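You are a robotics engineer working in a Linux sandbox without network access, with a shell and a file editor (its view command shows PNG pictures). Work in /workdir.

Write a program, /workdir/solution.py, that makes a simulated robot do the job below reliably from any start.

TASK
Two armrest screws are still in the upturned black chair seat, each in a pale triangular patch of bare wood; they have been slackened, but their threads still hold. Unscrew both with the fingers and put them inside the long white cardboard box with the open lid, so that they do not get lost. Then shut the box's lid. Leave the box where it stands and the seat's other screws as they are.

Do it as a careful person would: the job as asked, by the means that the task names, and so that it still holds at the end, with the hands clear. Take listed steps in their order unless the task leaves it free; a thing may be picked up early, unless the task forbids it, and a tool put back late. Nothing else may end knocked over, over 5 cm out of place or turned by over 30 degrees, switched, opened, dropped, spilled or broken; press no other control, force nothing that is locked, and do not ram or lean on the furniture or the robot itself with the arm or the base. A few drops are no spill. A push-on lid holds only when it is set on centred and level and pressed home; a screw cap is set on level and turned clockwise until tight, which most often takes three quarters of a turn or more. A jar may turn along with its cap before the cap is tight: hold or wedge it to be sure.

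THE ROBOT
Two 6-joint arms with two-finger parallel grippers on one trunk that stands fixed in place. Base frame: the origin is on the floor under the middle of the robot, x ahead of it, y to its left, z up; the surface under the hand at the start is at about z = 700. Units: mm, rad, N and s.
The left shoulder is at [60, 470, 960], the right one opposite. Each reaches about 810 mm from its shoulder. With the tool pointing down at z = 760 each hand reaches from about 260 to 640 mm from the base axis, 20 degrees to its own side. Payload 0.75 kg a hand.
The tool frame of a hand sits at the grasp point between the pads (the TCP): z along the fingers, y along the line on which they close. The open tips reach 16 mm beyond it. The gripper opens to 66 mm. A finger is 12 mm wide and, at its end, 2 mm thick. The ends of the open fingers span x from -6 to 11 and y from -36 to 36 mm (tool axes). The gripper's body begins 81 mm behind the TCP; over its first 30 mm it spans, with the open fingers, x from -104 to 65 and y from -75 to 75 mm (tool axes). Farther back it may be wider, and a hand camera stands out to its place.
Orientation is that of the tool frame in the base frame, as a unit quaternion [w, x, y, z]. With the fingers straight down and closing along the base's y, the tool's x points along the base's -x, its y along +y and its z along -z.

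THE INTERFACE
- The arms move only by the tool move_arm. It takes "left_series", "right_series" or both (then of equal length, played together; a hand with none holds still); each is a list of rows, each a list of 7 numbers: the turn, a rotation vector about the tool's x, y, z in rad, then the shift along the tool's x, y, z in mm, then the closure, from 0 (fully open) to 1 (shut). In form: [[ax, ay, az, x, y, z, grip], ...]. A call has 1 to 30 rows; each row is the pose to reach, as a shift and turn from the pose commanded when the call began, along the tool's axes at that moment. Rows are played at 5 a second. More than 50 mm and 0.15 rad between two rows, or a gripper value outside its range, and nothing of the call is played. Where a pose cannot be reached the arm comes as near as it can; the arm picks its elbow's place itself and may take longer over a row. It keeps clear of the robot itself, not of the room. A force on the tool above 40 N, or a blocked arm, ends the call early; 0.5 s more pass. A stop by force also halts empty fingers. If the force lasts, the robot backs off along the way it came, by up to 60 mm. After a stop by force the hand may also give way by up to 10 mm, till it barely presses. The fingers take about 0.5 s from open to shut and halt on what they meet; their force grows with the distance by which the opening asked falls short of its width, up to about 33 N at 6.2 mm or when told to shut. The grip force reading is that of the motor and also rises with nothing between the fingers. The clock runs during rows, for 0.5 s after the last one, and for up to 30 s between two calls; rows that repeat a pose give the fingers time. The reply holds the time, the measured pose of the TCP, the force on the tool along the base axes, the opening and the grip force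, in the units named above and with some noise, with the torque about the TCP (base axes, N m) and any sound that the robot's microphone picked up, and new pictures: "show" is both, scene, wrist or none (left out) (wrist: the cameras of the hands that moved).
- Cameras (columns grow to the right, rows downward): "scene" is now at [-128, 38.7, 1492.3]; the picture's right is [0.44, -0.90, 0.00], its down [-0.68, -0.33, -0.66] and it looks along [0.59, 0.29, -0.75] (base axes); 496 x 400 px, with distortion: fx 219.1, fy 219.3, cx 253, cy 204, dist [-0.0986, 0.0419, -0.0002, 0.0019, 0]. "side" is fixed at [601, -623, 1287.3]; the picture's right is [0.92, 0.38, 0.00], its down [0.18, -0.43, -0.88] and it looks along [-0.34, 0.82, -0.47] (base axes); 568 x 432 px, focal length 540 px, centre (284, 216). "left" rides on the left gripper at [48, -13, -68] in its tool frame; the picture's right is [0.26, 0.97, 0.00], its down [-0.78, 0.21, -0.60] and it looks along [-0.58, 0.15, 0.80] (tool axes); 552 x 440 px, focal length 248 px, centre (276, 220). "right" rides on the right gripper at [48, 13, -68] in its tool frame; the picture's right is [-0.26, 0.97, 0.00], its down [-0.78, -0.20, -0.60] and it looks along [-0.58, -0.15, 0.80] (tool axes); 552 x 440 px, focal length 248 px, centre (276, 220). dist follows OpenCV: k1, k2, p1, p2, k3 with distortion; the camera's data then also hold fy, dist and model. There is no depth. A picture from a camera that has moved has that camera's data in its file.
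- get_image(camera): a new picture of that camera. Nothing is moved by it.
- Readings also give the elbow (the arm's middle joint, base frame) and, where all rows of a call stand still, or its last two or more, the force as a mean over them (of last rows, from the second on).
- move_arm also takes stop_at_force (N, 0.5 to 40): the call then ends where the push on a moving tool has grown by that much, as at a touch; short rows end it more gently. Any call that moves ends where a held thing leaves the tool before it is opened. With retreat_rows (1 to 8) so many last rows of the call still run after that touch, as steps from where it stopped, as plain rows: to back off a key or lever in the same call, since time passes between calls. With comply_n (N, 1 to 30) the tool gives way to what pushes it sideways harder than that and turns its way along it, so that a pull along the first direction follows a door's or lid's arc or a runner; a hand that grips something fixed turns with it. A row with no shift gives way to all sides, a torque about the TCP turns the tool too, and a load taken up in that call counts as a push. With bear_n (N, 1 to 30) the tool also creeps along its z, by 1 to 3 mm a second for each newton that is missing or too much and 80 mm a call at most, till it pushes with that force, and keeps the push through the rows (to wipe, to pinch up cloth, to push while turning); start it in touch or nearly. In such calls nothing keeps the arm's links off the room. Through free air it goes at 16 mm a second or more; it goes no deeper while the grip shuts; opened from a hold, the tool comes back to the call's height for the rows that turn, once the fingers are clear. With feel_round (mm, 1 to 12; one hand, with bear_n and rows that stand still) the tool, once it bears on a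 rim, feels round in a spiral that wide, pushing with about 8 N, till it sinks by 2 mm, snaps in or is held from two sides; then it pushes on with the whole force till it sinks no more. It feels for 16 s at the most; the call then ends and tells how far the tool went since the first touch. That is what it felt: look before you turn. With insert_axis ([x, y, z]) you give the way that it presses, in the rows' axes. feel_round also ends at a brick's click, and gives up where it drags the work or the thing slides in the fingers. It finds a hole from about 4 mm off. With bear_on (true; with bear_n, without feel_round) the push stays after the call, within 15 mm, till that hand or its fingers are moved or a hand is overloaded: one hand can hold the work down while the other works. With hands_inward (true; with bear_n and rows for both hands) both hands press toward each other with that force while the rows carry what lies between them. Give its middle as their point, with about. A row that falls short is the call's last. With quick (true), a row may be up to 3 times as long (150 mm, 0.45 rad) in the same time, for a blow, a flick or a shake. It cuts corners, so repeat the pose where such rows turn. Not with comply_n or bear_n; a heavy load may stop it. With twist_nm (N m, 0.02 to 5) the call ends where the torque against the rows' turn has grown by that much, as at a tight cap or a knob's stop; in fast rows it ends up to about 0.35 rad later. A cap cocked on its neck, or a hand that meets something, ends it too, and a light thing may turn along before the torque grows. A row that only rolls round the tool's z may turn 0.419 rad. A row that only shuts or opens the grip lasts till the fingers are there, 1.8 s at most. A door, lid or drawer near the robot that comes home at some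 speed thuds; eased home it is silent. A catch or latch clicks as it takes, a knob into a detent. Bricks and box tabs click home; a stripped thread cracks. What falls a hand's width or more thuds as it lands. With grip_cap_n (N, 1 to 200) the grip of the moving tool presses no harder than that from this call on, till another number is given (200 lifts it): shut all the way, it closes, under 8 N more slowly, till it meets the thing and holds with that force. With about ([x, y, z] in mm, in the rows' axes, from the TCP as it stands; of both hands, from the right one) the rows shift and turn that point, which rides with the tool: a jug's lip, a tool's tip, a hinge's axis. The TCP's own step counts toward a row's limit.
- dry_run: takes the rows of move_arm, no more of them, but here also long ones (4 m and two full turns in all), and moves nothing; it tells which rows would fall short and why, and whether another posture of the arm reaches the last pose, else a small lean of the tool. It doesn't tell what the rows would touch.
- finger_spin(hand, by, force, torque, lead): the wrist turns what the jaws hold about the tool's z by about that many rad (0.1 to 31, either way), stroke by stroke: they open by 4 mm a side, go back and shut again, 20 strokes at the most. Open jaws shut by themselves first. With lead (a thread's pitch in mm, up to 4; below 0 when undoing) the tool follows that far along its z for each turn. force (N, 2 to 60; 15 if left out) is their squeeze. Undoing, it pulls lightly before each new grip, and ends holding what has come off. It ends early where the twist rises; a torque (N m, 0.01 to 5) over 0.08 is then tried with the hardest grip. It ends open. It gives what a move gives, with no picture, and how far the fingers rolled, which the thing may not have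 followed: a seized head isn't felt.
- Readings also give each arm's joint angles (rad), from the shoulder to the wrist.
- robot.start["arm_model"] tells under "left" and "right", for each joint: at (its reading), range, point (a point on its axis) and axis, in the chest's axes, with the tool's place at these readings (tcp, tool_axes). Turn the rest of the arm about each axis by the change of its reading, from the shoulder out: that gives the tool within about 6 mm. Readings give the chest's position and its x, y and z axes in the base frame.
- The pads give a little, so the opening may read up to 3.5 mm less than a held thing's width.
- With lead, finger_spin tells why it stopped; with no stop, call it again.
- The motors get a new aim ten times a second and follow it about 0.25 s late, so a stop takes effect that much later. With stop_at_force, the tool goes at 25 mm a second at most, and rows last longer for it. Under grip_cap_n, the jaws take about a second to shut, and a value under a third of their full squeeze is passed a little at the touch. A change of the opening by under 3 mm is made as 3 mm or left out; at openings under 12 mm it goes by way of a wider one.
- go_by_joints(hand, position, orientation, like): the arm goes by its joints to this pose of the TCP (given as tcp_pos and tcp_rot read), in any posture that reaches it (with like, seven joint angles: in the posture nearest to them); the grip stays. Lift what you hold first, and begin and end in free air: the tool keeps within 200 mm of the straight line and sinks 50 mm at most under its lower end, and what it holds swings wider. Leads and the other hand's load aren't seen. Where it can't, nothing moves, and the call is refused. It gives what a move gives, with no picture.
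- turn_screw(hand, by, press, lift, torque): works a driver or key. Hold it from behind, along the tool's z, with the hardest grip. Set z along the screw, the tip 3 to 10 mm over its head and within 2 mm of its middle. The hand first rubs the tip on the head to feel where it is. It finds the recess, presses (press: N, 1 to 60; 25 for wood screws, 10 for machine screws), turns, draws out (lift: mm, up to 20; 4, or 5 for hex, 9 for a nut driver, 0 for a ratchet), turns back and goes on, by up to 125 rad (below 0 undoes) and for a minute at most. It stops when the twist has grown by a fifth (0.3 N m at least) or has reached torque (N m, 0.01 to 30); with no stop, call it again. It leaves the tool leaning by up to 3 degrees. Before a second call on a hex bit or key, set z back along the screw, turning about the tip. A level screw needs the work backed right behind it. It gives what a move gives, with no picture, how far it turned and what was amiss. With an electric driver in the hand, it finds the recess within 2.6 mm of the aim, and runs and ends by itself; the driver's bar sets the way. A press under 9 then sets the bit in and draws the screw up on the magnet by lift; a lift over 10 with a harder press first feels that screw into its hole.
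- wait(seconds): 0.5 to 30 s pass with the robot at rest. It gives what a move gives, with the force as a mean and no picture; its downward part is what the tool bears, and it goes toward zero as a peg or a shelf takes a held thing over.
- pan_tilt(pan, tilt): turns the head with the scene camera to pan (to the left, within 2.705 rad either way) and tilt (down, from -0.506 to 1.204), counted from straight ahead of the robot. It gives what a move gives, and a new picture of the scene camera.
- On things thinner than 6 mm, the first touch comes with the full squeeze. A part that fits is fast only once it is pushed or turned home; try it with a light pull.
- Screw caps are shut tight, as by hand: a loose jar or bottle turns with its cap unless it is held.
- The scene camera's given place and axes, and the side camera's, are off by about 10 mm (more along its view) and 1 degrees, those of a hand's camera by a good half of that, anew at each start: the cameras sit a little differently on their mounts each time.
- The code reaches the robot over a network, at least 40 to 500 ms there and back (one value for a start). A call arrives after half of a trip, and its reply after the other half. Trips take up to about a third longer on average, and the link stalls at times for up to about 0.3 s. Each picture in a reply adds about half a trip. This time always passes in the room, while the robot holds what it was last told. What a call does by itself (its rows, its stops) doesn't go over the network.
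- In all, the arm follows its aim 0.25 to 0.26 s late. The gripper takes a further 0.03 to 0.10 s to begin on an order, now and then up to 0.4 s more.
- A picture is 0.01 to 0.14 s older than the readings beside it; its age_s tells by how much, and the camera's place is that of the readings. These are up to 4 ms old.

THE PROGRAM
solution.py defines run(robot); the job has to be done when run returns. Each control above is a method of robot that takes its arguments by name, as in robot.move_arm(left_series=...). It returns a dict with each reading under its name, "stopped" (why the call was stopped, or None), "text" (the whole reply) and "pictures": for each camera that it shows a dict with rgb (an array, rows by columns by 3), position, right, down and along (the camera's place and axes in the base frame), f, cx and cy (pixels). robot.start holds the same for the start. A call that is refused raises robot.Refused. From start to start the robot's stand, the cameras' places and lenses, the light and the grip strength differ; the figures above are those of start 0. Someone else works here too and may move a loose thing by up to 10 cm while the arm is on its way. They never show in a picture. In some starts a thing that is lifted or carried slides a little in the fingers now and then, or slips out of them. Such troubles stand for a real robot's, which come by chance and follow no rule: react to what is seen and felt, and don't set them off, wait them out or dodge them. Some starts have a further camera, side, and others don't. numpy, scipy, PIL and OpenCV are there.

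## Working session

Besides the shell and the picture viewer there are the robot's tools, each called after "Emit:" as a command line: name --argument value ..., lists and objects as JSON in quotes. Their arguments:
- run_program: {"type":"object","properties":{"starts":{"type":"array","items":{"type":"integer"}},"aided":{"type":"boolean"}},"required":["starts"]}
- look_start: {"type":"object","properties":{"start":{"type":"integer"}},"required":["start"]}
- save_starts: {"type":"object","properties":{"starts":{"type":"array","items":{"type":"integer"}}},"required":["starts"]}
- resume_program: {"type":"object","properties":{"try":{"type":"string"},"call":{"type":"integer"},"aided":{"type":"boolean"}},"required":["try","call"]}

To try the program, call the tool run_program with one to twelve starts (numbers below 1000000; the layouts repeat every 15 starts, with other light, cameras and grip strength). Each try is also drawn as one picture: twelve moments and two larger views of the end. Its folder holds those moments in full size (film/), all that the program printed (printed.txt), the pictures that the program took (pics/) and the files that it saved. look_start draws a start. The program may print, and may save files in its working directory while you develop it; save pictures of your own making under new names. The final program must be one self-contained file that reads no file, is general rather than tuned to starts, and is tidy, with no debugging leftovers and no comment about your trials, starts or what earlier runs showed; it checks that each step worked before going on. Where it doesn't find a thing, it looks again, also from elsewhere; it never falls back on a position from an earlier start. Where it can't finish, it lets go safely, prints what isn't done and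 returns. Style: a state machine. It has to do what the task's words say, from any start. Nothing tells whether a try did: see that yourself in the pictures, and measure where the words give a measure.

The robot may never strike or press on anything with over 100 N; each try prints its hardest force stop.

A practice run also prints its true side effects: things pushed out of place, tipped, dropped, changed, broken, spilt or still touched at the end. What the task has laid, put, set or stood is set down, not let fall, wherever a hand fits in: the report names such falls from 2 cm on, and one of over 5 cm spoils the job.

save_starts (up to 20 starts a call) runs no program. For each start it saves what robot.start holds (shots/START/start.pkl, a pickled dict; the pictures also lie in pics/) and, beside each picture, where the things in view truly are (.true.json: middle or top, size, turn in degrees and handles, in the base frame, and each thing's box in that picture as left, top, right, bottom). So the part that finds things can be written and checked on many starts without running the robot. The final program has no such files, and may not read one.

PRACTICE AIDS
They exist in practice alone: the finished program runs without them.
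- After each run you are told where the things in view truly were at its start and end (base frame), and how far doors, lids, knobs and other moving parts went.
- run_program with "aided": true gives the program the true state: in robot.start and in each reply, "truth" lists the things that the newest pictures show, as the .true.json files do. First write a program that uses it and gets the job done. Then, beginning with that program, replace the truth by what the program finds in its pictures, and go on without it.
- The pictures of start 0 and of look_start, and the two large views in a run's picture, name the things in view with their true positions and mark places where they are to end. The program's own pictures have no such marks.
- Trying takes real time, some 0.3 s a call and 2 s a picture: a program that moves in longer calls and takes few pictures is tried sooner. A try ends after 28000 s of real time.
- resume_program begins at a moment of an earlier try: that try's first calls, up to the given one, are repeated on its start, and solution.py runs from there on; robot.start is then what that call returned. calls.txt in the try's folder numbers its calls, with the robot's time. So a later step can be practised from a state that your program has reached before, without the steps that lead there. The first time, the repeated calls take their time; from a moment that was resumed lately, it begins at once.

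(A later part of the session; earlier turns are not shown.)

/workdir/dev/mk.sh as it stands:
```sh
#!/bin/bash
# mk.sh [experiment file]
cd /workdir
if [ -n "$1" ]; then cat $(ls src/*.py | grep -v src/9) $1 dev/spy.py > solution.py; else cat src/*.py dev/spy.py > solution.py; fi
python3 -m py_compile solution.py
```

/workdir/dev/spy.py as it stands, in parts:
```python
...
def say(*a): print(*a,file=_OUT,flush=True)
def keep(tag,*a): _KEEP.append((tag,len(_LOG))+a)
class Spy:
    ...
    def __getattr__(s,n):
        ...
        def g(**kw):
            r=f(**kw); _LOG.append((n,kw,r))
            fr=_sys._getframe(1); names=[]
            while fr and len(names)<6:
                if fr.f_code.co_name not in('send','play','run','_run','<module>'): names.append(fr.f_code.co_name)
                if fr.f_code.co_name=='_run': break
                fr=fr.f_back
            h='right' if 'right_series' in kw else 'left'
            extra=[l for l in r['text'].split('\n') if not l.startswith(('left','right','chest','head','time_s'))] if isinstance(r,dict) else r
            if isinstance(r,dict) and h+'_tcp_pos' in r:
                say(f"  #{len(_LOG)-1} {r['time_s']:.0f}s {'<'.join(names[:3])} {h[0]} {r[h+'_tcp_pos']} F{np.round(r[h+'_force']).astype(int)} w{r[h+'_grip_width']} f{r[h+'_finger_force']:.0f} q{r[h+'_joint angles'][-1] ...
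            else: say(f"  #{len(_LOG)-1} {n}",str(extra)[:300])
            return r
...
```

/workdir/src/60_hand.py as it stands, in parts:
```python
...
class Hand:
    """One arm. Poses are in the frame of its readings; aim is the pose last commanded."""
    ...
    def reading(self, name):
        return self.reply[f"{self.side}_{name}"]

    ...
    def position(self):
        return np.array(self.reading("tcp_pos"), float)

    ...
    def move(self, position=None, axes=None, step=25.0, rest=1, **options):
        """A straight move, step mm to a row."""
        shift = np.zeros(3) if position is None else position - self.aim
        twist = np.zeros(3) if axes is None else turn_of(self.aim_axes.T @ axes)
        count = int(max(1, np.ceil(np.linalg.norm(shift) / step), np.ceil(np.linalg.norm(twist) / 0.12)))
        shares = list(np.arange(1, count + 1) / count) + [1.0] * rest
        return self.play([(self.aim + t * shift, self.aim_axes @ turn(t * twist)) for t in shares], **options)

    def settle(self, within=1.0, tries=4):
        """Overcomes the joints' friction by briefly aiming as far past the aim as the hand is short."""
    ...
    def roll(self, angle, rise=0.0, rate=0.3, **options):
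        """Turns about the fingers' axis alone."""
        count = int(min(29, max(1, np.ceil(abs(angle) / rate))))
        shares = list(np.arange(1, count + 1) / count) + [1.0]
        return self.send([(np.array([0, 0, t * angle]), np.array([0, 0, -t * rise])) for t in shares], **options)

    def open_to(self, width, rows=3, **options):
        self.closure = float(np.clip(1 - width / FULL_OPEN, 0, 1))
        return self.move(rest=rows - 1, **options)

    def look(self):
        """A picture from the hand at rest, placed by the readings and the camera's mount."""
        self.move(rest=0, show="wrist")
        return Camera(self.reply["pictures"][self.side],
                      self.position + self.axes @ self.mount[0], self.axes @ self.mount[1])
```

```bash
cd /workdir; grep -v '^  #' runs/007_start0/out.txt | cut -c1-260; echo; grep -v '^  #' runs/007_start9/out.txt | cut -c1-260; ls runs/007_start0
```

```text
[ 33.4 -14.9 -58.5]
head [289.6 201.  772.3]
see [288.5 199.  772.3] 5.522415265027741 0.9201676845550537 off [-0.1 -0.9 -4.3]
pull 0.0 [1.1 3.6] [3.9, -5.7, -10.4] [([463.0, 246.0, 728.0], -90.0, 0), ([285.0, 197.0, 766.0], -103.0, 1), ([287.0, 310.0, 762.0], -90.0, 0)]
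[([463.0, 246.0, 728.0], -90.0, 0), ([283.0, 200.0, 790.0], -103.0, 1), ([287.0, 310.0, 762.0], -90.0, 0)]
z 800 [([463.0, 246.0, 728.0], -90.0, 0), ([280.0, -79.0, 787.0], 112.0, 7), ([287.0, 310.0, 762.0], -90.0, 0)]
z 760 [([463.0, 246.0, 728.0], -90.0, 0), ([280.0, -80.0, 747.0], 112.0, 11), ([287.0, 310.0, 762.0], -90.0, 0)]
z 735 [([463.0, 246.0, 728.0], -90.0, 0), ([281.0, -81.0, 722.0], 112.0, 11), ([287.0, 310.0, 762.0], -90.0, 0)]
[([463.0, 246.0, 728.0], -90.0, 0), ([279.0, -81.0, 714.0], 112.0, 0), ([287.0, 310.0, 762.0], -90.0, 0)]
[([463.0, 246.0, 728.0], -90.0, 0), ([279.0, -81.0, 714.0], 113.0, 0), ([287.0, 310.0, 762.0], -90.0, 0)]
head [287.7 315.7 772.4]
see [287.1 313.2 772.4] -15.982514815668429 1.3348374366760254 off [-1.7 -1.1 -6.2]
see [286.9 313.  772.4] -16.531879614205295 1.3293933868408203 off [-0.7  0.3 -5.7]
pull 0.0 [0.4 3.6] [0.3, -1.6, -10.7] [([463.0, 246.0, 728.0], -90.0, 0), ([284.0, 312.0, 765.0], -91.0, 9)]
[([463.0, 246.0, 728.0], -90.0, 0), ([282.0, 313.0, 791.0], -92.0, 9)]
z 800 [([463.0, 246.0, 728.0], -90.0, 0), ([296.0, -79.0, 787.0], 106.0, 20), ([279.0, -81.0, 714.0], 113.0, 0)]
z 760 [([463.0, 246.0, 728.0], -90.0, 0), ([296.0, -81.0, 750.0], 107.0, 20), ([279.0, -81.0, 714.0], 113.0, 0)]
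z 735 [([463.0, 246.0, 728.0], -90.0, 0), ([294.0, -79.0, 718.0], 107.0, 20), ([279.0, -81.0, 714.0], 113.0, 0)]
[([463.0, 246.0, 728.0], -90.0, 0), ([279.0, -81.0, 714.0], 113.0, 0), ([301.0, -77.0, 709.0], 104.0, 76)]
[([463.0, 246.0, 728.0], -90.0, 0), ([279.0, -81.0, 714.0], 113.0, 0), ([301.0, -77.0, 709.0], 104.0, 76)]
150 [([350.0, 22.0, 821.0], 141.3, None), ([350.0, -82.0, 742.0], None, 0.0)]
130 [([350.0, 10.0, 832.0], 125.8, None), ([350.0, -82.0, 742.0], None, 0.0)]
110 [([350.0, -10.0, 842.0], 104.6, None), ([350.0, -82.0, 742.0], None, 0.0)]
90 [([350.0, -29.0, 844.0], 86.0, None), ([350.0, -82.0, 742.0], None, 0.0)]
70 [([350.0, -45.0, 840.0], 69.9, None), ([350.0, -82.0, 742.0], None, 0.0)]
50 [([350.0, -84.0, 785.0], -0.0, None), ([350.0, -82.0, 742.0], None, 0.0)]
30 [([350.0, -84.0, 785.0], -0.0, None), ([350.0, -82.0, 742.0], None, 0.0)]
15 [([350.0, -84.0, 785.0], -0.0, None), ([350.0, -82.0, 742.0], None, 0.0)]
5 [([350.0, -84.0, 785.0], -0.0, None), ([350.0, -82.0, 742.0], None, 0.0)]
[([350.0, -84.0, 785.0], -0.0), ([350.0, -82.0, 742.0], None)]

[ 42.5  -8.7 -56.4]
head [337.5 293.6 772.2]
see [335.8 293.9 772.2] 10.209391777007028 1.0058250427246094 off [-0.  -0.1 -4.4]
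pull 0.0 [0.4 3.2] [5.1, -3.5, -10.2] [([512.0, 346.0, 728.0], -90.0, 0), ([335.0, 296.0, 765.0], -90.0, 1), ([336.0, 410.0, 762.0], -90.0, 0)]
[([512.0, 346.0, 728.0], -90.0, 0), ([331.0, 298.0, 789.0], -90.0, 0), ([336.0, 410.0, 762.0], -90.0, 0)]
z 800 [([512.0, 346.0, 728.0], -90.0, 0), ([335.0, 27.0, 785.0], 109.0, 8), ([336.0, 410.0, 762.0], -90.0, 0)]
z 760 [([512.0, 346.0, 728.0], -90.0, 0), ([335.0, 26.0, 745.0], 109.0, 8), ([336.0, 410.0, 762.0], -90.0, 0)]
z 735 [([512.0, 346.0, 728.0], -90.0, 0), ([332.0, 29.0, 718.0], 110.0, 9), ([336.0, 410.0, 762.0], -90.0, 0)]
[([512.0, 346.0, 728.0], -90.0, 0), ([331.0, 29.0, 714.0], 110.0, 0), ([336.0, 410.0, 762.0], -90.0, 0)]
[([512.0, 346.0, 728.0], -90.0, 0), ([331.0, 29.0, 714.0], 110.0, 0), ([336.0, 410.0, 762.0], -90.0, 0)]
head [337.3 410.4 772.8]
see [336.1 410.2 772.8] -15.630081153717255 1.1794354915618896 off [-0.2 -0.1 -4.5]
pull 0.0 [2.  6.3] [3.2, -1.2, -11.4] [([512.0, 346.0, 728.0], -90.0, 0), ([336.0, 411.0, 769.0], -75.0, 0), ([331.0, 29.0, 714.0], 110.0, 0)]
[([512.0, 346.0, 728.0], -90.0, 0), ([334.0, 411.0, 793.0], -74.0, 1), ([331.0, 29.0, 714.0], 110.0, 0)]
z 800 [([512.0, 346.0, 728.0], -90.0, 0), ([361.0, 25.0, 788.0], 105.0, 7), ([331.0, 29.0, 714.0], 110.0, 0)]
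z 760 [([512.0, 346.0, 728.0], -90.0, 0), ([360.0, 26.0, 746.0], 104.0, 7), ([331.0, 29.0, 714.0], 110.0, 0)]
z 735 [([512.0, 346.0, 728.0], -90.0, 0), ([359.0, 27.0, 721.0], 104.0, 8), ([331.0, 29.0, 714.0], 110.0, 0)]
[([512.0, 346.0, 728.0], -90.0, 0), ([358.0, 27.0, 714.0], 105.0, 0), ([331.0, 29.0, 714.0], 110.0, 0)]
[([512.0, 346.0, 728.0], -90.0, 0), ([358.0, 27.0, 714.0], 105.0, 0), ([331.0, 29.0, 714.0], 110.0, 0)]
150 [([400.0, 122.0, 822.0], 140.1, None), ([400.0, 19.0, 742.0], None, 0.0)]
130 [([400.0, 111.0, 833.0], 125.4, None), ([400.0, 19.0, 742.0], None, 0.0)]
110 [([400.0, 94.0, 841.0], 106.8, None), ([400.0, 19.0, 742.0], None, 0.0)]
90 [([400.0, 73.0, 844.0], 86.2, None), ([400.0, 19.0, 742.0], None, 0.0)]
70 [([400.0, 54.0, 839.0], 67.5, None), ([400.0, 19.0, 742.0], None, 0.0)]
50 [([400.0, 17.0, 785.0], -0.0, None), ([400.0, 19.0, 742.0], None, 0.0)]
30 [([400.0, 17.0, 785.0], -0.0, None), ([400.0, 19.0, 742.0], None, 0.0)]
15 [([400.0, 17.0, 785.0], -0.0, None), ([400.0, 19.0, 742.0], None, 0.0)]
5 [([400.0, 17.0, 785.0], -0.0, None), ([400.0, 19.0, 742.0], None, 0.0)]
[([400.0, 17.0, 785.0], -0.0), ([400.0, 19.0, 742.0], None)]
calls.txt
film
film.png
keep.pkl
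log.pkl
out.txt
pics
printed.txt
solution.py
```

View /workdir/start0/pics/000_scene.png

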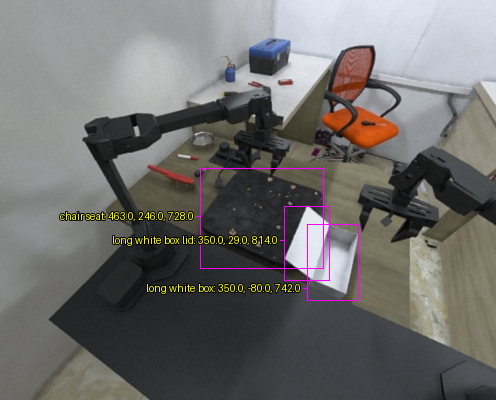

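```bash
cd /workdir; sed -n 20,62p runs/007_start0/out.txt | cut -c1-220; cat runs/007_start0/printed.txt | tail -20 | cut -c1-300
```

```text
  #19 34s move<_run_code<_run_module_as_main l [287.0, 197.2, 834.1] F[-7 10  2] w39.9 f0 q0.88 
  #20 36s settle<_run_code<_run_module_as_main l [287.4, 194.4, 832.1] F[ 2 -4  0] w39.9 f0 q0.88 
  #21 37s roll<_run_code<_run_module_as_main l [287.5, 194.5, 832.1] F[ 1 -2  2] w39.9 f0 q0.88 
  #22 38s move<look<_run_code l [287.4, 194.6, 832.0] F[ 1 -2  1] w39.9 f0 q0.88 
  #23 40s roll<_run_code<_run_module_as_main l [287.0, 194.8, 831.9] F[ 1 -3  2] w39.9 f0 q-0.62 
  #24 41s move<look<_run_code l [287.0, 194.9, 831.9] F[ 2 -2  2] w39.9 f0 q-0.62 
  #25 44s roll<_run_code<_run_module_as_main l [288.0, 195.7, 832.1] F[-3  2  0] w39.9 f0 q2.38 
  #26 45s move<look<_run_code l [288.0, 195.7, 832.2] F[-2  2 -1] w39.9 f0 q2.38 
head [289.6 201.  772.3]
  #27 46s move<open_to<_run_code l [288.1, 195.5, 832.3] F[-1  1  0] w26.0 f0 q2.38 
  #28 51s roll<_run_code<_run_module_as_main l [287.6, 194.7, 832.1] F[ 0 -2 -1] w26.0 f0 q-2.90 
  #29 52s move<_run_code<_run_module_as_main l [292.0, 197.4, 800.2] F[ 1 -2  7] w26.0 f0 q-2.92 
  #30 54s settle<_run_code<_run_module_as_main l [289.1, 201.1, 793.9] F[-4  6  0] w26.0 f0 q-2.92 
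  #31 55s move<look<_run_code l [289.1, 200.9, 793.9] F[-2  3  0] w26.0 f0 q-2.92 
  #32 57s move<_run_code<_run_module_as_main l [291.2, 198.3, 783.5] F[1 0 6] w26.0 f0 q-2.92 
  #33 58s settle<_run_code<_run_module_as_main l [288.6, 199.9, 776.5] F[-1  3 -4] w26.0 f0 q-2.91 
  #34 59s move<look<_run_code l [288.6, 199.9, 776.6] F[ 2 -3 -2] w26.0 f0 q-2.91 
see [288.5 199.  772.3] 5.522415265027741 0.9201676845550537 off [-0.1 -0.9 -4.3]
  #35 62s move<open_to<_run_code l [287.7, 199.2, 776.7] F[ 3 -4  0] w10.9 f23 q-2.92 
  #36 63s move<look<_run_code l [287.8, 199.2, 776.7] F[ 2 -3  0] w10.9 f22 q-2.92 
  #37 64s move<_run_code<_run_module_as_main l [287.0, 200.2, 777.8] F[  4  -7 -10] w10.9 f23 q-2.92 
  #38 66s move<_run_code<_run_module_as_main l [286.4, 201.5, 780.3] F[  5  -6 -10] w10.9 f23 q-2.92 
  #39 66s move<look<_run_code l [286.4, 201.5, 780.4] F[  4  -6 -10] w10.9 f23 q-2.92 
pull 0.0 [1.1 3.6] [3.9, -5.7, -10.4] [([463.0, 246.0, 728.0], -90.0, 0), ([285.0, 197.0, 766.0], -103.0, 1), ([287.0, 310.0, 762.0], -90.0, 0)]
  #40 68s move<_run_code<_run_module_as_main l [283.9, 204.0, 803.3] F[ -1   2 -10] w10.9 f23 q-2.92 
  #41 69s move<look<_run_code l [284.1, 203.7, 803.7] F[  0   1 -11] w10.9 f22 q-2.92 
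[([463.0, 246.0, 728.0], -90.0, 0), ([283.0, 200.0, 790.0], -103.0, 1), ([287.0, 310.0, 762.0], -90.0, 0)]
  #42 71s move<_run_code<_run_module_as_main l [287.8, 199.7, 889.4] F[  1   0 -10] w10.9 f22 q-2.92 
  #43 74s roll<_run_code<_run_module_as_main l [288.8, 200.5, 893.1] F[  9 -10  -4] w10.9 f23 q0.59 
  #44 78s move<_run_code<_run_module_as_main l [286.1, -14.6, 890.1] F[-10  24  -2] w10.9 f23 q1.14 
  #45 79s move<look<_run_code l [286.1, -14.9, 890.2] F[-10  22  -3] w10.9 f23 q1.14 
  #46 82s move<_run_code<_run_module_as_main l [287.3, -75.8, 851.1] F[-13  33  -1] w10.9 f23 q1.18 
  #47 83s move<look<_run_code l [287.3, -75.9, 851.1] F[-12  31  -1] w10.9 f23 q1.18 
  #48 85s move<_run_code<_run_module_as_main l [288.1, -77.2, 805.3] F[ 3 -6  7] w10.9 f23 q1.18 
  #49 87s settle<_run_code<_run_module_as_main l [285.0, -75.6, 799.1] F[-13  30   1] w10.9 f23 q1.18 
  #50 88s move<look<_run_code l [285.1, -75.7, 799.3] F[-12  28   1] w10.9 f23 q1.18 
z 800 [([463.0, 246.0, 728.0], -90.0, 0), ([280.0, -79.0, 787.0], 112.0, 7), ([287.0, 310.0, 762.0], -90.0, 0)]
  #51 90s move<_run_code<_run_module_as_main l [285.8, -76.5, 764.2] F[-7 14  5] w10.9 f23 q1.18 
  #52 91s settle<_run_code<_run_module_as_main l [285.1, -74.0, 756.4] F[-11  27   1] w10.9 f23 q1.18 
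  #53 92s settle<_run_code<_run_module_as_main l [286.2, -77.5, 762.6] F[-13  32   2] w10.9 f23 q1.18 
  #54 94s settle<_run_code<_run_module_as_main l [285.7, -75.8, 759.7] F[-12  30   2] w10.9 f23 q1.18 
  #55 95s move<look<_run_code l [285.8, -75.9, 759.8] F[-11  29   2] w10.9 f24 q1.18 
z 760 [([463.0, 246.0, 728.0], -90.0, 0), ([280.0, -80.0, 747.0], 112.0, 11), ([287.0, 310.0, 762.0], -90.0, 0)]
Traceback (most recent call last):
  File "solution.py", line 403, in run
    _pk.dump(_LOG,open('log.pkl','wb')); _pk.dump(_KEEP,open('keep.pkl','wb'))
                                         ~~~~~~~~^^^^^^^^^^^^^^^^^^^^^^^^^^^^^
_pickle.PicklingError: Can't pickle <class '<run_path>.Camera'>: import of module '<run_path>' failed
```

```bash
cd /workdir; python3 - <<'E'
import pickle
L=pickle.load(open('runs/007_start0/log.pkl','rb'))
import json
print(json.dumps(L[0][2]['truth'])[:3000])
for i,(n,kw,r) in enumerate(L):
    t=r['text'] if isinstance(r,dict) and 'text' in r else ''
    ex=[l for l in t.split('\n') if not l.startswith(('left','right','chest','head','time_s'))]
    if any('sound' in e.lower() or 'crack' in e.lower() or 'heard' in e.lower() for e in ex): print(i,ex)
print(L[40][2].keys())
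E
grep -v '^  #' runs/006_start0/out.txt | cut -c1-250 | head -40
```

```text
[{"name": "chair seat", "centre": [463.0, 246.0, 728.0], "size": [468.0, 436.0, 56.0], "yaw": -90.0, "tilt": 0, "foot_top_z": [700.0, 756.0]}, {"name": "long white box lid", "centre": [350.0, 29.0, 814.0], "handles": [[350.0, 79.0, 843.0]], "moves": "turns", "axis": [-1.0, 0.0, 0.0], "pivot": [350.0, -23.0, 784.0], "now": 150.0, "shut_open": [0.0, 150.0]}, {"name": "armrest screw", "centre": [287.0, 195.0, 762.0], "size": [14.0, 13.0, 20.0], "yaw": -90.0, "tilt": 0, "foot_top_z": [752.0, 772.0]}, {"name": "armrest screw", "centre": [287.0, 310.0, 762.0], "size": [13.0, 13.0, 20.0], "yaw": -90.0, "tilt": 0, "foot_top_z": [752.0, 772.0]}, {"name": "plate screw", "centre": [393.0, 160.0, 750.0], "size": [14.0, 13.0, 20.0], "yaw": -90.0, "tilt": 0, "foot_top_z": [740.0, 760.0]}, {"name": "plate screw", "centre": [393.0, 365.0, 750.0], "size": [13.0, 13.0, 20.0], "yaw": -90.0, "tilt": 0, "foot_top_z": [740.0, 760.0]}, {"name": "long white box", "centre": [350.0, -80.0, 742.0], "size": [250.0, 115.0, 84.0], "yaw": 0.0, "tilt": 0, "foot_top_z": [700.0, 784.0]}, {"name": "plate screw", "centre": [535.0, 160.0, 750.0], "size": [14.0, 13.0, 20.0], "yaw": -90.0, "tilt": 0, "foot_top_z": [740.0, 760.0]}, {"name": "plate screw", "centre": [535.0, 365.0, 750.0], "size": [14.0, 13.0, 20.0], "yaw": -90.0, "tilt": 0, "foot_top_z": [740.0, 760.0]}]
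154 ['heard: thud']
dict_keys(['stopped', 'text', 'time_s', 'left_tcp_pos', 'left_tcp_rot', 'left_force', 'left_ft_torque', 'left_grip_width', 'left_finger_force', 'left_joint angles', 'left_elbow', 'right_tcp_pos', 'right_tcp_rot', 'right_force', 'right_ft_torque', 'right_grip_width', 'right_finger_force', 'right_joint angles', 'right_elbow', "left joints allow a turn about the tool's z of", 'chest position', 'chest axes', 'head pan, tilt', 'truth', 'pictures'])
[ 33.4 -15.  -58.4]
[287.7 316.2 772. ] 1.30122709274292
[287.4 316.1 772. ] 1.245162010192871
[287.8 316.8 772. ] 1.4393932819366455
head [287.6 316.3 772.6]
[286.9 314.1 772.6] 1.4110698699951172
[286.8 314.7 772.6] 1.5582265853881836
head [286.5 314.3 772. ]
see [286.5 313.5 772. ] -18.198887215743362 1.2133259773254395 off [ 1.4 -8.4 -6.8]
see [286.6 313.6 772. ] -18.132062976137536 1.2304630279541016 off [-0.3 -7.7 -7.8]
see [286.6 313.8 772. ] -18.21044458059009 1.3808326721191406 off [-1.2 -7.2 -8.6]
gripped [288.1 319.1 772. ] -18.4119807459638 1.1079754829406738
turned [287.5 320.8 772. ] 43.033648556876216 1.0698938369750977
pull 6 3.3999999999999773
pull 10 7.100000000000023
pull 13 9.799999999999955
[{'name': 'armrest screw', 'centre': [285.0, 321.0, 772.0], 'size': [13.0, 13.0, 20.0], 'yaw': -120.0, 'tilt': 2, 'foot_top_z': [762.0, 782.0]}]
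[{'name': 'armrest screw', 'centre': [283.0, 322.0, 799.0], 'size': [13.0, 13.0, 20.0], 'yaw': -120.0, 'tilt': 2, 'foot_top_z': [789.0, 809.0]}]
```

```bash
cd /workdir; cat dev/e2.py | head -70; ls runs/003_start0; cut -c1-330 runs/003_start0/printed.txt | tail -40
```

```text
def run(robot):
    a=A(robot)
    sc=sorted([t['centre'] for t in robot.start['truth'] if t['name']=='armrest screw'],key=lambda c:c[1])
    x,y,_=sc[-1]
    a.goto('left',[x,y,870],DOWN,g=.6,tag='870')
    a.goto('left',[x,y,810],DOWN,g=.6,tag='810',hold=2)
    a.goto('left',[x,y,795],DOWN,tag='795',show='wrist',hold=2)
    a.goto('left',[x,y,780],DOWN,tag='780',hold=2,step=5)
    a.goto('left',[x,y,780],DOWN,tag='780',show='both',hold=2)
    a.goto('left',None,None,g=1,tag='grip',show='wrist',hold=3,grip_cap_n=15)
    for i in range(4):
        r=a.keep(robot.finger_spin(hand='left',by=-12,lead=-1.0),'spin'); a.say('left','spin'); print([l for l in r['text'].split('\n') if not l.startswith(('left_','right_','chest','head'))], {k:v for k,v in r.items() if not k.startswith(('left_','right_','chest','head','text','truth'))})
        r=a.pic('left')
        print([t for t in r['truth'] if t['name']=='armrest screw'])
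        if a.r['left_finger_force']>4: break
    p,_=a.pose('left')
    a.goto('left',p+[0,0,30],None,g=1,tag='up',show='wrist',step=5)
    print([t for t in a.r['truth'] if t['name']=='armrest screw'])
    a.pic('side')
    a.save()
calls.txt
film
film.png
log.pkl
pics
printed.txt
solution.py
870        t=2.4 p=[286.1 308.8 875.4] err=[-0.9 -1.2  5.4] z=[ 0.23 -0.  ] F=[6.5, -5.2, 3.6] T=[0.23, 0.25, -0.03] w=26.0 ff=0.0 stop=None
810        t=4.1 p=[288.5 308.2 810.5] err=[ 1.5 -1.8  0.5] z=[ 0.34 -0.46] F=[2.4, -2.4, 7.9] T=[0.33, 0.38, -0.04] w=26.0 ff=0.0 stop=None
795        t=5.4 p=[288.4 310.1 794.1] err=[ 1.4  0.1 -0.9] z=[ 0.11 -0.11] F=[2.4, -2.4, 5.9] T=[0.25, 0.33, -0.02] w=26.0 ff=0.1 stop=None
780        t=7.2 p=[288.8 309.6 780.1] err=[ 1.8 -0.4  0.1] z=[ 0.11 -0.11] F=[1.5, -0.3, 7.5] T=[0.17, 0.28, 0.07] w=26.0 ff=0.1 stop=None
780        t=8.5 p=[286.8 309.9 779.6] err=[-0.2 -0.1 -0.4] z=[-0.11  0.  ] F=[4.3, -0.9, 4.4] T=[0.16, 0.18, -0.06] w=26.0 ff=0.0 stop=None
grip       t=10.9 p=[286.2 312.2 779.3] err= z=[-0.34  0.35] F=[2.5, 1.0, 6.3] T=[0.3, 0.28, -0.13] w=12.6 ff=10.8 stop=None
spin       t=28.6 p=[289.2 302.8 782.4] err= z=[-0.04  0.16] F=[-0.8, 2.4, -1.3] T=[-0.25, -0.26, 0.06] w=0.0 ff=25.5 stop=the grip shut on nothing
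['time_s: 28.6', 'fingers rolled: -1.344', 'strokes: 2', 'stopped: the grip shut on nothing'] {'stopped': 'the grip shut on nothing', 'time_s': 28.6, 'fingers rolled': -1.344, 'strokes': 2, 'pictures': {}}
[{'name': 'armrest screw', 'centre': [286.0, 310.0, 762.0], 'size': [13.0, 13.0, 20.0], 'yaw': -90.0, 'tilt': 0, 'foot_top_z': [752.0, 772.0]}]
up         t=30.8 p=[283.4 305.8 804.7] err=[-5.8  3.  -7.7] z=[-1.19  0.92] F=[-1.5, 0.8, -12.0] T=[-0.33, -0.35, 0.08] w=0.0 ff=26.0 stop=None
[{'name': 'armrest screw', 'centre': [286.0, 310.0, 762.0], 'size': [13.0, 13.0, 20.0], 'yaw': -90.0, 'tilt': 0, 'foot_top_z': [752.0, 772.0]}]
```

```bash
cd /workdir; cat dev/e5.py | sed -n 8,60p; grep -v '^  #' runs/006_start14/out.txt | cut -c1-250 | head -40; cat runs/007_start9/calls.txt | sed -n 25,45p | cut -c1-200
```

```text
    sh=np.array([t for t in T if t['name']=='long white box'][0]['centre'])-[350,-80,742]
    L,R=Hand(robot,'left'),Hand(robot,'right')
    R.move(np.array([300,-330,1050.]),DOWN)
    L.move(np.array([340,-40,950.])+sh,DOWN)
    shots=[]
    for w in (66,40):
        L.open_to(w); shots.append((L.look().picture,L.width))
    L.mount=fit_mount(shots,*L.mount); say(L.mount[0])
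    H=np.array([286.8,310,772])+sh
    L.move(H+[0,0,170]); L.move(H+[0,0,70]); L.settle()
    obs=[]
    for a in (0,1.5,-3):
        L.roll(a); c=L.look(); px,an,sc=find_cross(c,H,25); obs.append((c,px)); say(c.on_level(px,772),sc)
    H=tri(obs); say('head',H)
    L.open_to(26)
    L.move(H+[0,0,30],step=10); L.settle()
    obs=[]
    for a in (0,L.wrist+2.9):
        L.roll(a); c=L.look(); px,an,sc=find_cross(c,H,10); obs.append((c,px)); say(c.on_level(px,H[2]),sc)
    L.roll(-1.5); c=L.look(); px,an,sc=find_cross(c,H,10); obs.append((c,px)); L.roll(1.5)
    H=tri(obs); say('head',H)
    for k in range(7):
        for it in range(3):
            L.move(H+[0,0,5],step=4); L.settle()
            c=L.look(); px,an,sc=find_cross(c,H,8); Hn=c.on_level(px,H[2]); say('see',Hn,np.degrees(an),sc,'off',Hn-L.position)
            H=Hn
            if np.linalg.norm((H-L.position)[:2])<1.2: break
        L.open_to(0,rows=5,grip_cap_n=25)
        c=L.look(); px,an,sc=find_cross(c,H,8); say('gripped',c.on_level(px,H[2]),np.degrees(an),sc)
        for j in range(4):
            L.roll(-1.44,rise=.25)
        c=L.look(); px,an,sc=find_cross(c,H,8); say('turned',c.on_level(px,H[2]),np.degrees(an),sc)
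        if L.width<4: say('lost'); break
        a0=L.aim.copy(); z0=L.position[2]
        for dz in (6,10,13):
            L.move(a0+[0,0,dz],step=4,rest=2); say('pull',dz,L.position[2]-z0)
        c=L.look(); say([t for t in L.reply['truth'] if t['name']=='armrest screw'])
        if L.position[2]-z0>5.5:
            L.move(a0+[0,0,40],step=5); L.look();  say([t for t in L.reply['truth'] if t['name']=='armrest screw']); break
        L.move(a0,step=5,rest=2)
        L.open_to(26)
        L.roll(L.wrist+2.9)
        H[2]+=.9
[ 40.7  -9.5 -65.8]
[336.5 368.8 772. ] 1.0420684814453125
[336.3 368.5 772. ] 1.300842523574829
[336.3 369.2 772. ] 1.0384278297424316
head [336.2 368.7 773. ]
[334.6 364.  773. ] 1.3629579544067383
[334.8 364.  773. ] 1.3949365615844727
head [334.4 364.1 772.3]
see [335.3 361.6 772.3] -24.794303570757073 1.3787832260131836 off [ 0.3 -0.3 -4.4]
gripped [335.3 361.3 772.3] -23.51055993263736 1.2069034576416016
turned [334.6 361.5 772.3] -36.50399324528321 1.0835192203521729
pull 6 1.599999999999909
pull 10 4.2999999999999545
pull 13 7.0
[{'name': 'armrest screw', 'centre': [333.0, 360.0, 770.0], 'size': [13.0, 13.0, 20.0], 'yaw': -101.0, 'tilt': 7, 'foot_top_z': [759.0, 781.0]}, {'name': 'armrest screw', 'centre': [336.0, 245.0, 762.0], 'size': [14.0, 13.0, 20.0], 'yaw': -90.0, 'til
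[{'name': 'armrest screw', 'centre': [332.0, 359.0, 798.0], 'size': [13.0, 13.0, 20.0], 'yaw': -101.0, 'tilt': 7, 'foot_top_z': [787.0, 809.0]}, {'name': 'armrest screw', 'centre': [336.0, 245.0, 762.0], 'size': [14.0, 13.0, 20.0], 'yaw': -90.0, 'til
25 51.3 s move_arm
26 52.4 s move_arm
27 54.3 s move_arm
28 58.9 s move_arm
29 60.8 s move_arm
30 62.5 s move_arm
31 64.2 s move_arm
32 65.9 s move_arm
33 67.6 s move_arm
34 68.7 s move_arm
35 71.0 s move_arm
36 72.8 s move_arm
37 74.4 s move_arm
38 76.2 s move_arm
39 77.9 s move_arm
40 79.0 s move_arm
41 81.5 s move_arm
42 82.7 s move_arm
43 84.6 s move_arm
44 86.1 s move_arm
45 87.2 s move_arm
```

```bash
cd /workdir; python3 - <<'E'
import re
s=open('dev/spy.py').read()
s=s.replace("def keep(tag,*a): _KEEP.append((tag,len(_LOG))+a)","def keep(tag,*a): _KEEP.append((tag,len(_LOG))+tuple(dict(picture=x.picture,position=x.position,axes=x.axes) if hasattr(x,'picture') else x for x in a))")
s=s.replace("not in('send','play','run','_run','<module>')","not in('send','play','run','_run','<module>','_run_code','_run_module_as_main')")
open('dev/spy.py','w').write(s)
E
grep -n '#3[2-6] ' runs/007_start9/out.txt | cut -c1-160
cat > dev/e7.py <<'E'
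def scr(L): return [(t['centre'],t['yaw'],t['tilt']) for t in L.reply['truth'] if t['name'] in('armrest screw','chair seat')]
def run(robot):
    L=Hand(robot,'left'); L.closure=1-26/66
    L.look(); say('start',scr(L))
    L.roll(L.wrist-2.8); L.settle(); L.look(); say('wound',scr(L))
    L.open_to(0,rows=5,grip_cap_n=25); L.look(); say('grip',scr(L))
    for k in range(7):
        L.roll(.8,rise=-.1); L.look(); say('cw',(k+1)*.8,L.reading('ft_torque'),scr(L))
    a0=L.aim.copy(); z0=L.position[2]
    for dz in (3,6,8,10,12,14):
        L.move(a0+[0,0,dz],step=2,rest=2); L.look(); say('pull',dz,L.position[2]-z0,L.reading('force'),scr(L))
E
dev/mk.sh dev/e7.py
```

```text
34:  #32 66s settle<_run_code<_run_module_as_main l [338.1, 294.2, 795.2] F[-8  6  0] w25.9 f0 q-2.89 
35:  #33 68s settle<_run_code<_run_module_as_main l [338.7, 293.6, 795.6] F[-8  5  1] w25.9 f0 q-2.89 
36:  #34 69s move<look<_run_code l [338.9, 293.4, 795.7] F[-8  6  1] w25.9 f0 q-2.89 
37:  #35 71s move<_run_code<_run_module_as_main l [341.1, 291.5, 782.0] F[2 0 6] w25.9 f0 q-2.89 
38:  #36 73s settle<_run_code<_run_module_as_main l [337.9, 293.8, 777.3] F[-8  5  4] w25.9 f0 q-2.89 
```

```bash
cd /workdir; sed -n 38,48p runs/007_start9/out.txt | cut -c1-160
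```

```text
  #36 73s settle<_run_code<_run_module_as_main l [337.9, 293.8, 777.3] F[-8  5  4] w25.9 f0 q-2.89 
  #37 74s settle<_run_code<_run_module_as_main l [338.2, 293.5, 777.4] F[-2  1  1] w25.9 f0 q-2.89 
  #38 76s settle<_run_code<_run_module_as_main l [338.0, 293.4, 777.3] F[3 1 2] w25.9 f0 q-2.89 
  #39 78s settle<_run_code<_run_module_as_main l [335.9, 294.0, 776.6] F[ 2 -1  0] w25.9 f0 q-2.89 
  #40 79s move<look<_run_code l [335.8, 294.0, 776.6] F[1 0 0] w25.9 f0 q-2.89 
see [335.8 293.9 772.2] 10.209391777007028 1.0058250427246094 off [-0.  -0.1 -4.4]
  #41 82s move<open_to<_run_code l [335.9, 293.9, 776.6] F[ 1 -1  1] w10.9 f23 q-2.90 
  #42 83s move<look<_run_code l [335.9, 293.9, 776.6] F[0 0 1] w10.9 f24 q-2.90 
  #43 85s move<_run_code<_run_module_as_main l [335.3, 294.7, 777.0] F[  5  -4 -11] w10.9 f24 q-2.90 
  #44 86s move<_run_code<_run_module_as_main l [334.3, 295.7, 779.8] F[  6  -4 -11] w10.9 f23 q-2.90 
  #45 87s move<look<_run_code l [334.3, 295.7, 780.1] F[  5  -4 -10] w10.9 f24 q-2.90 
```

Emit:
resume_program --try "007_start9" --call 40 --aided true

```text
start 9: the program ran to its end; ended at 130 s after 31 calls; force stops 0; side effects: arm screw is still touched; picture: runs/008_start9/film.png
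truly, at the start (base frame, mm): chair seat middle [513.0, 346.0, 728.0], turned -90.0 degrees; long white box lid middle [400.0, 129.0, 814.0], turned to 150.0 degrees (shut 0.0, open 150.0); plate screw middle [443.0, 465.0, 750.0], turned -90.0 degrees; armrest screw middle [337.0, 410.0, 762.0], turned -90.0 degrees; armrest screw middle [337.0, 295.0, 762.0], turned -90.0 degrees; plate screw middle [443.0, 260.0, 750.0], turned -90.0 degrees; plate screw middle [585.0, 465.0, 750.0], turned -90.0 degrees; long white box middle [400.0, 20.0, 742.0], turned 0.0 degrees; plate screw middle [585.0, 260.0, 750.0], turned -90.0 degrees; tilt lock lever middle [616.0, 644.0, 721.0], slid to 0.0 (shut 0.0, open 20.0)
truly, at the end (base frame, mm): chair seat middle [510.0, 348.0, 728.0], turned -91.0 degrees; long white box lid middle [400.0, 129.0, 814.0], turned to 150.0 degrees (shut 0.0, open 150.0); armrest screw middle [333.0, 300.0, 762.0], turned -22.0 degrees; plate screw middle [438.0, 264.0, 750.0], turned -91.0 degrees; armrest screw middle [335.0, 415.0, 763.0], turned -91.0 degrees; plate screw middle [442.0, 469.0, 750.0], turned -91.0 degrees; plate screw middle [580.0, 261.0, 750.0], turned -91.0 degrees; long white box middle [400.0, 20.0, 742.0], turned 0.0 degrees; plate screw middle [584.0, 466.0, 750.0], turned -91.0 degrees; tilt lock lever middle [616.0, 644.0, 721.0], slid to 0.0 (shut 0.0, open 20.0)
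truly, parts that move: long white box lid turns from 0 (shut) to 150 (open) degrees: 150 at the start, 150 to 150 on the way, 150 at the end; tilt lock lever slides from 0 (shut) to 20 (open) mm: 0 at the start, 0 to 0 on the way, 0 at the end
```

```bash
cd /workdir; cut -c1-200 runs/008_start9/out.txt
```

```text
  #1 80s move<look l [335.8, 294.2, 776.4] F[1 0 0] w25.9 f0 q-2.89 
start [([513.0, 346.0, 728.0], -90.0, 0), ([337.0, 295.0, 762.0], -90.0, 0), ([337.0, 410.0, 762.0], -90.0, 0)]
  #2 85s roll l [336.1, 294.0, 776.2] F[ 2 -1  0] w25.9 f0 q2.80 
  #3 86s move<look l [336.0, 294.0, 776.1] F[ 2 -1  0] w25.9 f0 q2.80 
wound [([513.0, 346.0, 728.0], -90.0, 0), ([337.0, 295.0, 762.0], -90.0, 0), ([337.0, 410.0, 762.0], -90.0, 0)]
  #4 89s move<open_to l [335.9, 294.1, 776.1] F[-1  2  0] w12.6 f23 q2.80 
  #5 90s move<look l [335.9, 294.1, 776.1] F[-1  1  0] w12.6 f22 q2.80 
grip [([512.0, 346.0, 728.0], -90.0, 0), ([337.0, 295.0, 762.0], -90.0, 0), ([337.0, 410.0, 762.0], -90.0, 0)]
  #6 93s roll l [336.2, 294.2, 776.1] F[-2  2  0] w10.9 f28 q2.00 
  #7 94s move<look l [336.2, 294.2, 776.1] F[-2  1  0] w10.9 f28 q2.00 
cw 0.8 [-0.15, -0.27, 0.01] [([512.0, 346.0, 728.0], -90.0, 0), ([337.0, 295.0, 762.0], -107.0, 0), ([337.0, 410.0, 762.0], -90.0, 0)]
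  #8 96s roll l [336.3, 294.1, 776.1] F[ 2 -2  0] w10.9 f28 q1.21 
  #9 97s move<look l [336.3, 294.1, 776.1] F[ 2 -3  0] w10.9 f28 q1.21 
cw 1.6 [0.13, 0.02, 0.03] [([512.0, 346.0, 728.0], -90.0, 0), ([337.0, 295.0, 762.0], -152.0, 0), ([337.0, 410.0, 762.0], -90.0, 0)]
  #10 99s roll l [336.3, 293.9, 776.0] F[ 3 -3  1] w10.9 f28 q0.41 
  #11 100s move<look l [336.3, 293.9, 776.0] F[ 2 -2  0] w10.9 f28 q0.41 
cw 2.4000000000000004 [0.16, 0.06, 0.07] [([512.0, 346.0, 728.0], -90.0, 0), ([336.0, 295.0, 762.0], 162.0, 0), ([337.0, 410.0, 762.0], -90.0, 0)]
  #12 102s roll l [336.0, 293.8, 776.0] F[-2  0  0] w10.9 f28 q-0.39 
  #13 103s move<look l [336.1, 293.8, 776.0] F[-2 -1  0] w10.9 f28 q-0.39 
cw 3.2 [-0.05, -0.13, 0.06] [([512.0, 346.0, 728.0], -90.0, 0), ([336.0, 295.0, 762.0], 116.0, 0), ([336.0, 410.0, 762.0], -90.0, 0)]
  #14 105s roll l [335.9, 293.9, 775.9] F[-1 -1  0] w10.9 f28 q-1.19 
  #15 106s move<look l [335.9, 293.9, 775.9] F[-1  0  0] w10.9 f28 q-1.19 
cw 4.0 [-0.06, -0.14, -0.01] [([512.0, 346.0, 728.0], -90.0, 0), ([336.0, 295.0, 761.0], 71.0, 0), ([336.0, 410.0, 762.0], -90.0, 0)]
  #16 108s roll l [335.8, 294.2, 776.0] F[ 2 -2  0] w10.9 f28 q-1.99 
  #17 109s move<look l [335.8, 294.2, 776.0] F[ 2 -1  0] w10.9 f28 q-1.99 
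cw 4.800000000000001 [0.05, -0.17, 0.03] [([512.0, 346.0, 728.0], -90.0, 0), ([336.0, 295.0, 761.0], 26.0, 0), ([336.0, 410.0, 762.0], -90.0, 0)]
  #18 111s roll l [335.9, 294.4, 775.9] F[-1  1  1] w10.9 f28 q-2.79 
  #19 112s move<look l [335.9, 294.4, 776.0] F[-1  1 -1] w10.9 f28 q-2.79 
cw 5.6000000000000005 [-0.15, -0.28, 0.08] [([512.0, 346.0, 728.0], -90.0, 0), ([336.0, 295.0, 761.0], -20.0, 0), ([336.0, 410.0, 762.0], -90.0, 0)]
  #20 114s move l [335.7, 294.4, 776.1] F[ 1 -1 -8] w10.9 f28 q-2.79 
  #21 115s move<look l [335.6, 294.5, 776.1] F[ 0 -2 -8] w10.9 f28 q-2.79 
pull 3 0.10000000000002274 [0.4, -2.1, -8.2] [([512.0, 346.0, 728.0], -90.0, 0), ([336.0, 295.0, 761.0], -20.0, 0), ([336.0, 410.0, 762.0], -90.0, 0)]
  #22 117s move l [334.8, 295.5, 776.1] F[  2   1 -12] w10.9 f28 q-2.79 
  #23 118s move<look l [334.7, 295.7, 776.1] F[  2   0 -11] w10.9 f28 q-2.79 
pull 6 0.10000000000002274 [2.1, -0.2, -10.8] [([511.0, 347.0, 728.0], -90.0, 0), ([335.0, 297.0, 761.0], -21.0, 0), ([336.0, 412.0, 762.0], -90.0, 0)]
  #24 120s move l [333.6, 297.0, 776.3] F[  4  -1 -15] w10.9 f28 q-2.79 
  #25 121s move<look l [333.5, 297.1, 776.3] F[  4  -1 -13] w10.9 f28 q-2.79 
pull 8 0.2999999999999545 [3.5, -1.2, -13.1] [([511.0, 347.0, 728.0], -91.0, 0), ([334.0, 298.0, 761.0], -21.0, 0), ([335.0, 413.0, 762.0], -91.0, 0)]
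  #26 122s move l [333.0, 298.0, 776.6] F[  5  -1 -17] w10.9 f28 q-2.79 
  #27 124s move<look l [333.0, 298.1, 776.7] F[  5  -1 -17] w10.9 f28 q-2.79 
pull 10 0.7000000000000455 [5.0, -1.3, -16.7] [([510.0, 348.0, 728.0], -91.0, 0), ([334.0, 299.0, 761.0], -21.0, 0), ([335.0, 414.0, 762.0], -91.0, 0)]
  #28 125s move l [332.4, 298.8, 776.8] F[  5  -1 -20] w10.9 f28 q-2.79 
  #29 126s move<look l [332.4, 298.8, 777.0] F[  5  -1 -19] w10.9 f28 q-2.79 
pull 12 1.0 [5.2, -1.0, -18.6] [([510.0, 348.0, 728.0], -91.0, 0), ([333.0, 300.0, 761.0], -21.0, 0), ([335.0, 415.0, 762.0], -91.0, 0)]
  #30 128s move l [332.2, 299.0, 777.3] F[  7  -3 -21] w10.9 f28 q-2.79 
  #31 129s move<look l [332.2, 299.3, 777.5] F[  9  -3 -21] w10.9 f28 q-2.79 
pull 14 1.5 [8.8, -3.1, -21.0] [([510.0, 348.0, 728.0], -91.0, 0), ([333.0, 300.0, 762.0], -22.0, 0), ([335.0, 415.0, 763.0], -91.0, 0)]
```

```bash
cd /workdir; cat > dev/e8.py <<'E'
def scr(L): return [(t['centre'],t['yaw'],t['tilt']) for t in L.reply['truth'] if t['name'] in('armrest screw','chair seat')]
def pull(L,steps,tag):
    a0=L.aim.copy(); z0=L.position[2]
    for dz in steps:
        L.move(a0+[0,0,dz],step=2,rest=2); L.look(); say(tag,dz,round(L.position[2]-z0,1),L.reading('force'),scr(L))
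    return a0
def run(robot):
    L=Hand(robot,'left'); L.closure=1-26/66
    L.look(); say('start',scr(L))
    L.open_to(0,rows=5,grip_cap_n=25); L.look(); say('grip',scr(L))
    a0=pull(L,(3,5,6,7,8,9,10,11,12),'pull')
    L.move(a0,step=2); L.settle(); L.look(); say('back',scr(L))
    a0=pull(L,(3,5,6,7,8,9,10,11,12),'again')
    L.move(a0-[0,0,8],step=2); L.look(); say('down',scr(L))
    L.move(a0,step=2); L.settle(); L.open_to(26); L.look(); say('open',scr(L))
E
dev/mk.sh dev/e8.py
```

```text
(no output)
```

Emit:
resume_program --try "007_start9" --call 40 --aided true

```text
start 9: the program ran to its end; ended at 163 s after 54 calls; force stops 0; side effects: none; picture: runs/009_start9/film.png
truly, at the start (base frame, mm): chair seat middle [513.0, 346.0, 728.0], turned -90.0 degrees; long white box lid middle [400.0, 129.0, 814.0], turned to 150.0 degrees (shut 0.0, open 150.0); plate screw middle [443.0, 465.0, 750.0], turned -90.0 degrees; armrest screw middle [337.0, 410.0, 762.0], turned -90.0 degrees; armrest screw middle [337.0, 295.0, 762.0], turned -90.0 degrees; plate screw middle [443.0, 260.0, 750.0], turned -90.0 degrees; plate screw middle [585.0, 465.0, 750.0], turned -90.0 degrees; long white box middle [400.0, 20.0, 742.0], turned 0.0 degrees; plate screw middle [585.0, 260.0, 750.0], turned -90.0 degrees; tilt lock lever middle [616.0, 644.0, 721.0], slid to 0.0 (shut 0.0, open 20.0)
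truly, at the end (base frame, mm): chair seat middle [512.0, 346.0, 728.0], turned -90.0 degrees; long white box lid middle [400.0, 129.0, 814.0], turned to 150.0 degrees (shut 0.0, open 150.0); armrest screw middle [330.0, 293.0, 760.0], turned -85.0 degrees; armrest screw middle [336.0, 410.0, 762.0], turned -90.0 degrees; plate screw middle [442.0, 260.0, 750.0], turned -90.0 degrees; plate screw middle [442.0, 465.0, 750.0], turned -90.0 degrees; plate screw middle [584.0, 260.0, 750.0], turned -90.0 degrees; long white box middle [400.0, 20.0, 742.0], turned 0.0 degrees; plate screw middle [584.0, 465.0, 750.0], turned -90.0 degrees
truly, parts that move: long white box lid turns from 0 (shut) to 150 (open) degrees: 150 at the start, 150 to 150 on the way, 150 at the end; tilt lock lever slides from 0 (shut) to 20 (open) mm: 0 at the start, 0 to 0 on the way, 0 at the end
```

```bash
cd /workdir; grep -v '^  #' runs/009_start9/out.txt | cut -c1-200; grep '^  #' runs/009_start9/out.txt | grep '\[.*heard' 
```

```text
start [([513.0, 346.0, 728.0], -90.0, 0), ([337.0, 295.0, 762.0], -90.0, 0), ([337.0, 410.0, 762.0], -90.0, 0)]
grip [([513.0, 346.0, 728.0], -90.0, 0), ([337.0, 295.0, 762.0], -90.0, 0), ([337.0, 410.0, 762.0], -90.0, 0)]
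pull 3 0.1 [2.5, -2.9, -5.0] [([513.0, 346.0, 728.0], -90.0, 0), ([336.0, 295.0, 762.0], -90.0, 0), ([337.0, 410.0, 762.0], -90.0, 0)]
pull 5 0.5 [3.4, -3.0, -7.4] [([513.0, 346.0, 728.0], -90.0, 0), ([336.0, 295.0, 762.0], -90.0, 0), ([337.0, 410.0, 762.0], -90.0, 0)]
pull 6 1.0 [7.0, -6.3, -8.8] [([513.0, 346.0, 728.0], -90.0, 0), ([336.0, 295.0, 763.0], -90.0, 0), ([337.0, 410.0, 762.0], -90.0, 0)]
pull 7 2.0 [6.0, -5.2, -10.2] [([512.0, 346.0, 728.0], -90.0, 0), ([336.0, 295.0, 764.0], -90.0, 0), ([337.0, 410.0, 762.0], -90.0, 0)]
pull 8 2.5 [7.8, -4.9, -10.2] [([512.0, 346.0, 728.0], -90.0, 0), ([335.0, 296.0, 764.0], -90.0, 0), ([337.0, 410.0, 762.0], -90.0, 0)]
pull 9 3.0 [7.0, -4.3, -9.4] [([512.0, 346.0, 728.0], -90.0, 0), ([335.0, 296.0, 765.0], -90.0, 0), ([337.0, 410.0, 762.0], -90.0, 0)]
pull 10 4.3 [6.2, -4.2, -9.0] [([512.0, 346.0, 728.0], -90.0, 0), ([334.0, 297.0, 766.0], -89.0, 2), ([337.0, 410.0, 762.0], -90.0, 0)]
pull 11 4.9 [6.7, -3.6, -10.4] [([512.0, 346.0, 728.0], -90.0, 0), ([334.0, 297.0, 767.0], -89.0, 2), ([337.0, 410.0, 762.0], -90.0, 0)]
pull 12 5.2 [3.6, -2.0, -9.4] [([512.0, 346.0, 728.0], -90.0, 0), ([334.0, 297.0, 767.0], -89.0, 2), ([337.0, 410.0, 762.0], -90.0, 0)]
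back [([512.0, 346.0, 728.0], -90.0, 0), ([339.0, 294.0, 765.0], -89.0, 3), ([337.0, 410.0, 762.0], -90.0, 0)]
again 3 0.0 [4.4, -0.9, 6.1] [([512.0, 346.0, 728.0], -90.0, 0), ([338.0, 294.0, 765.0], -89.0, 4), ([337.0, 410.0, 762.0], -90.0, 0)]
again 5 -0.1 [4.0, -3.5, -2.3] [([512.0, 346.0, 728.0], -90.0, 0), ([337.0, 295.0, 765.0], -89.0, 5), ([337.0, 410.0, 762.0], -90.0, 0)]
again 6 -0.6 [4.0, -0.7, -0.4] [([512.0, 346.0, 728.0], -90.0, 0), ([335.0, 296.0, 765.0], -89.0, 4), ([337.0, 410.0, 762.0], -90.0, 0)]
again 7 -0.7 [2.6, -0.6, -1.7] [([512.0, 346.0, 728.0], -90.0, 0), ([335.0, 296.0, 765.0], -89.0, 4), ([337.0, 410.0, 762.0], -90.0, 0)]
again 8 -0.6 [4.3, -1.3, -4.3] [([512.0, 346.0, 728.0], -90.0, 0), ([335.0, 296.0, 765.0], -89.0, 4), ([337.0, 410.0, 762.0], -90.0, 0)]
again 9 -0.3 [1.9, -0.7, -4.8] [([512.0, 346.0, 728.0], -90.0, 0), ([334.0, 296.0, 765.0], -89.0, 7), ([337.0, 410.0, 762.0], -90.0, 0)]
again 10 0.0 [3.1, -0.3, -4.4] [([512.0, 346.0, 728.0], -90.0, 0), ([334.0, 297.0, 765.0], -89.0, 7), ([337.0, 410.0, 762.0], -90.0, 0)]
again 11 0.3 [3.7, -3.3, -5.0] [([512.0, 346.0, 728.0], -90.0, 0), ([334.0, 297.0, 766.0], -89.0, 7), ([337.0, 410.0, 762.0], -90.0, 0)]
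again 12 0.5 [3.1, -0.2, -6.0] [([512.0, 346.0, 728.0], -90.0, 0), ([333.0, 297.0, 766.0], -89.0, 7), ([337.0, 410.0, 762.0], -90.0, 0)]
down [([512.0, 346.0, 728.0], -90.0, 0), ([336.0, 295.0, 764.0], -88.0, 1), ([336.0, 410.0, 762.0], -90.0, 0)]
open [([512.0, 346.0, 728.0], -90.0, 0), ([330.0, 293.0, 760.0], -85.0, 71), ([336.0, 410.0, 762.0], -90.0, 0)]
```

```bash
cd /workdir
cat > dev/e9.py <<'E'
def scr(L): return [(t['centre'],t['yaw'],t['tilt']) for t in L.reply['truth'] if t['name'] in('armrest screw','chair seat')]
def pull(L,steps,tag):
    a0=L.aim.copy(); z0=L.position[2]
    for dz in steps:
        L.move(a0+[0,0,dz],step=2,rest=2); L.look(); say(tag,dz,round(L.position[2]-z0,1),L.reading('force'),scr(L))
    return a0,L.position[2]-z0
def run(robot):
    L=Hand(robot,'left'); L.closure=1-26/66
    L.roll(-2*np.pi/3)
    L.open_to(0,rows=5,grip_cap_n=25); L.look(); say('grip',L.width,scr(L))
    L.roll(1.6); L.look(); say('cw',scr(L))
    for k in range(10):
        a0,r=pull(L,(6,10),f'pull{k}')
        if r>2.5: break
        L.move(a0-[0,0,3],step=3); L.move(a0); L.roll(-.4)
E
dev/mk.sh dev/e9.py
```

```text
(no output)
```

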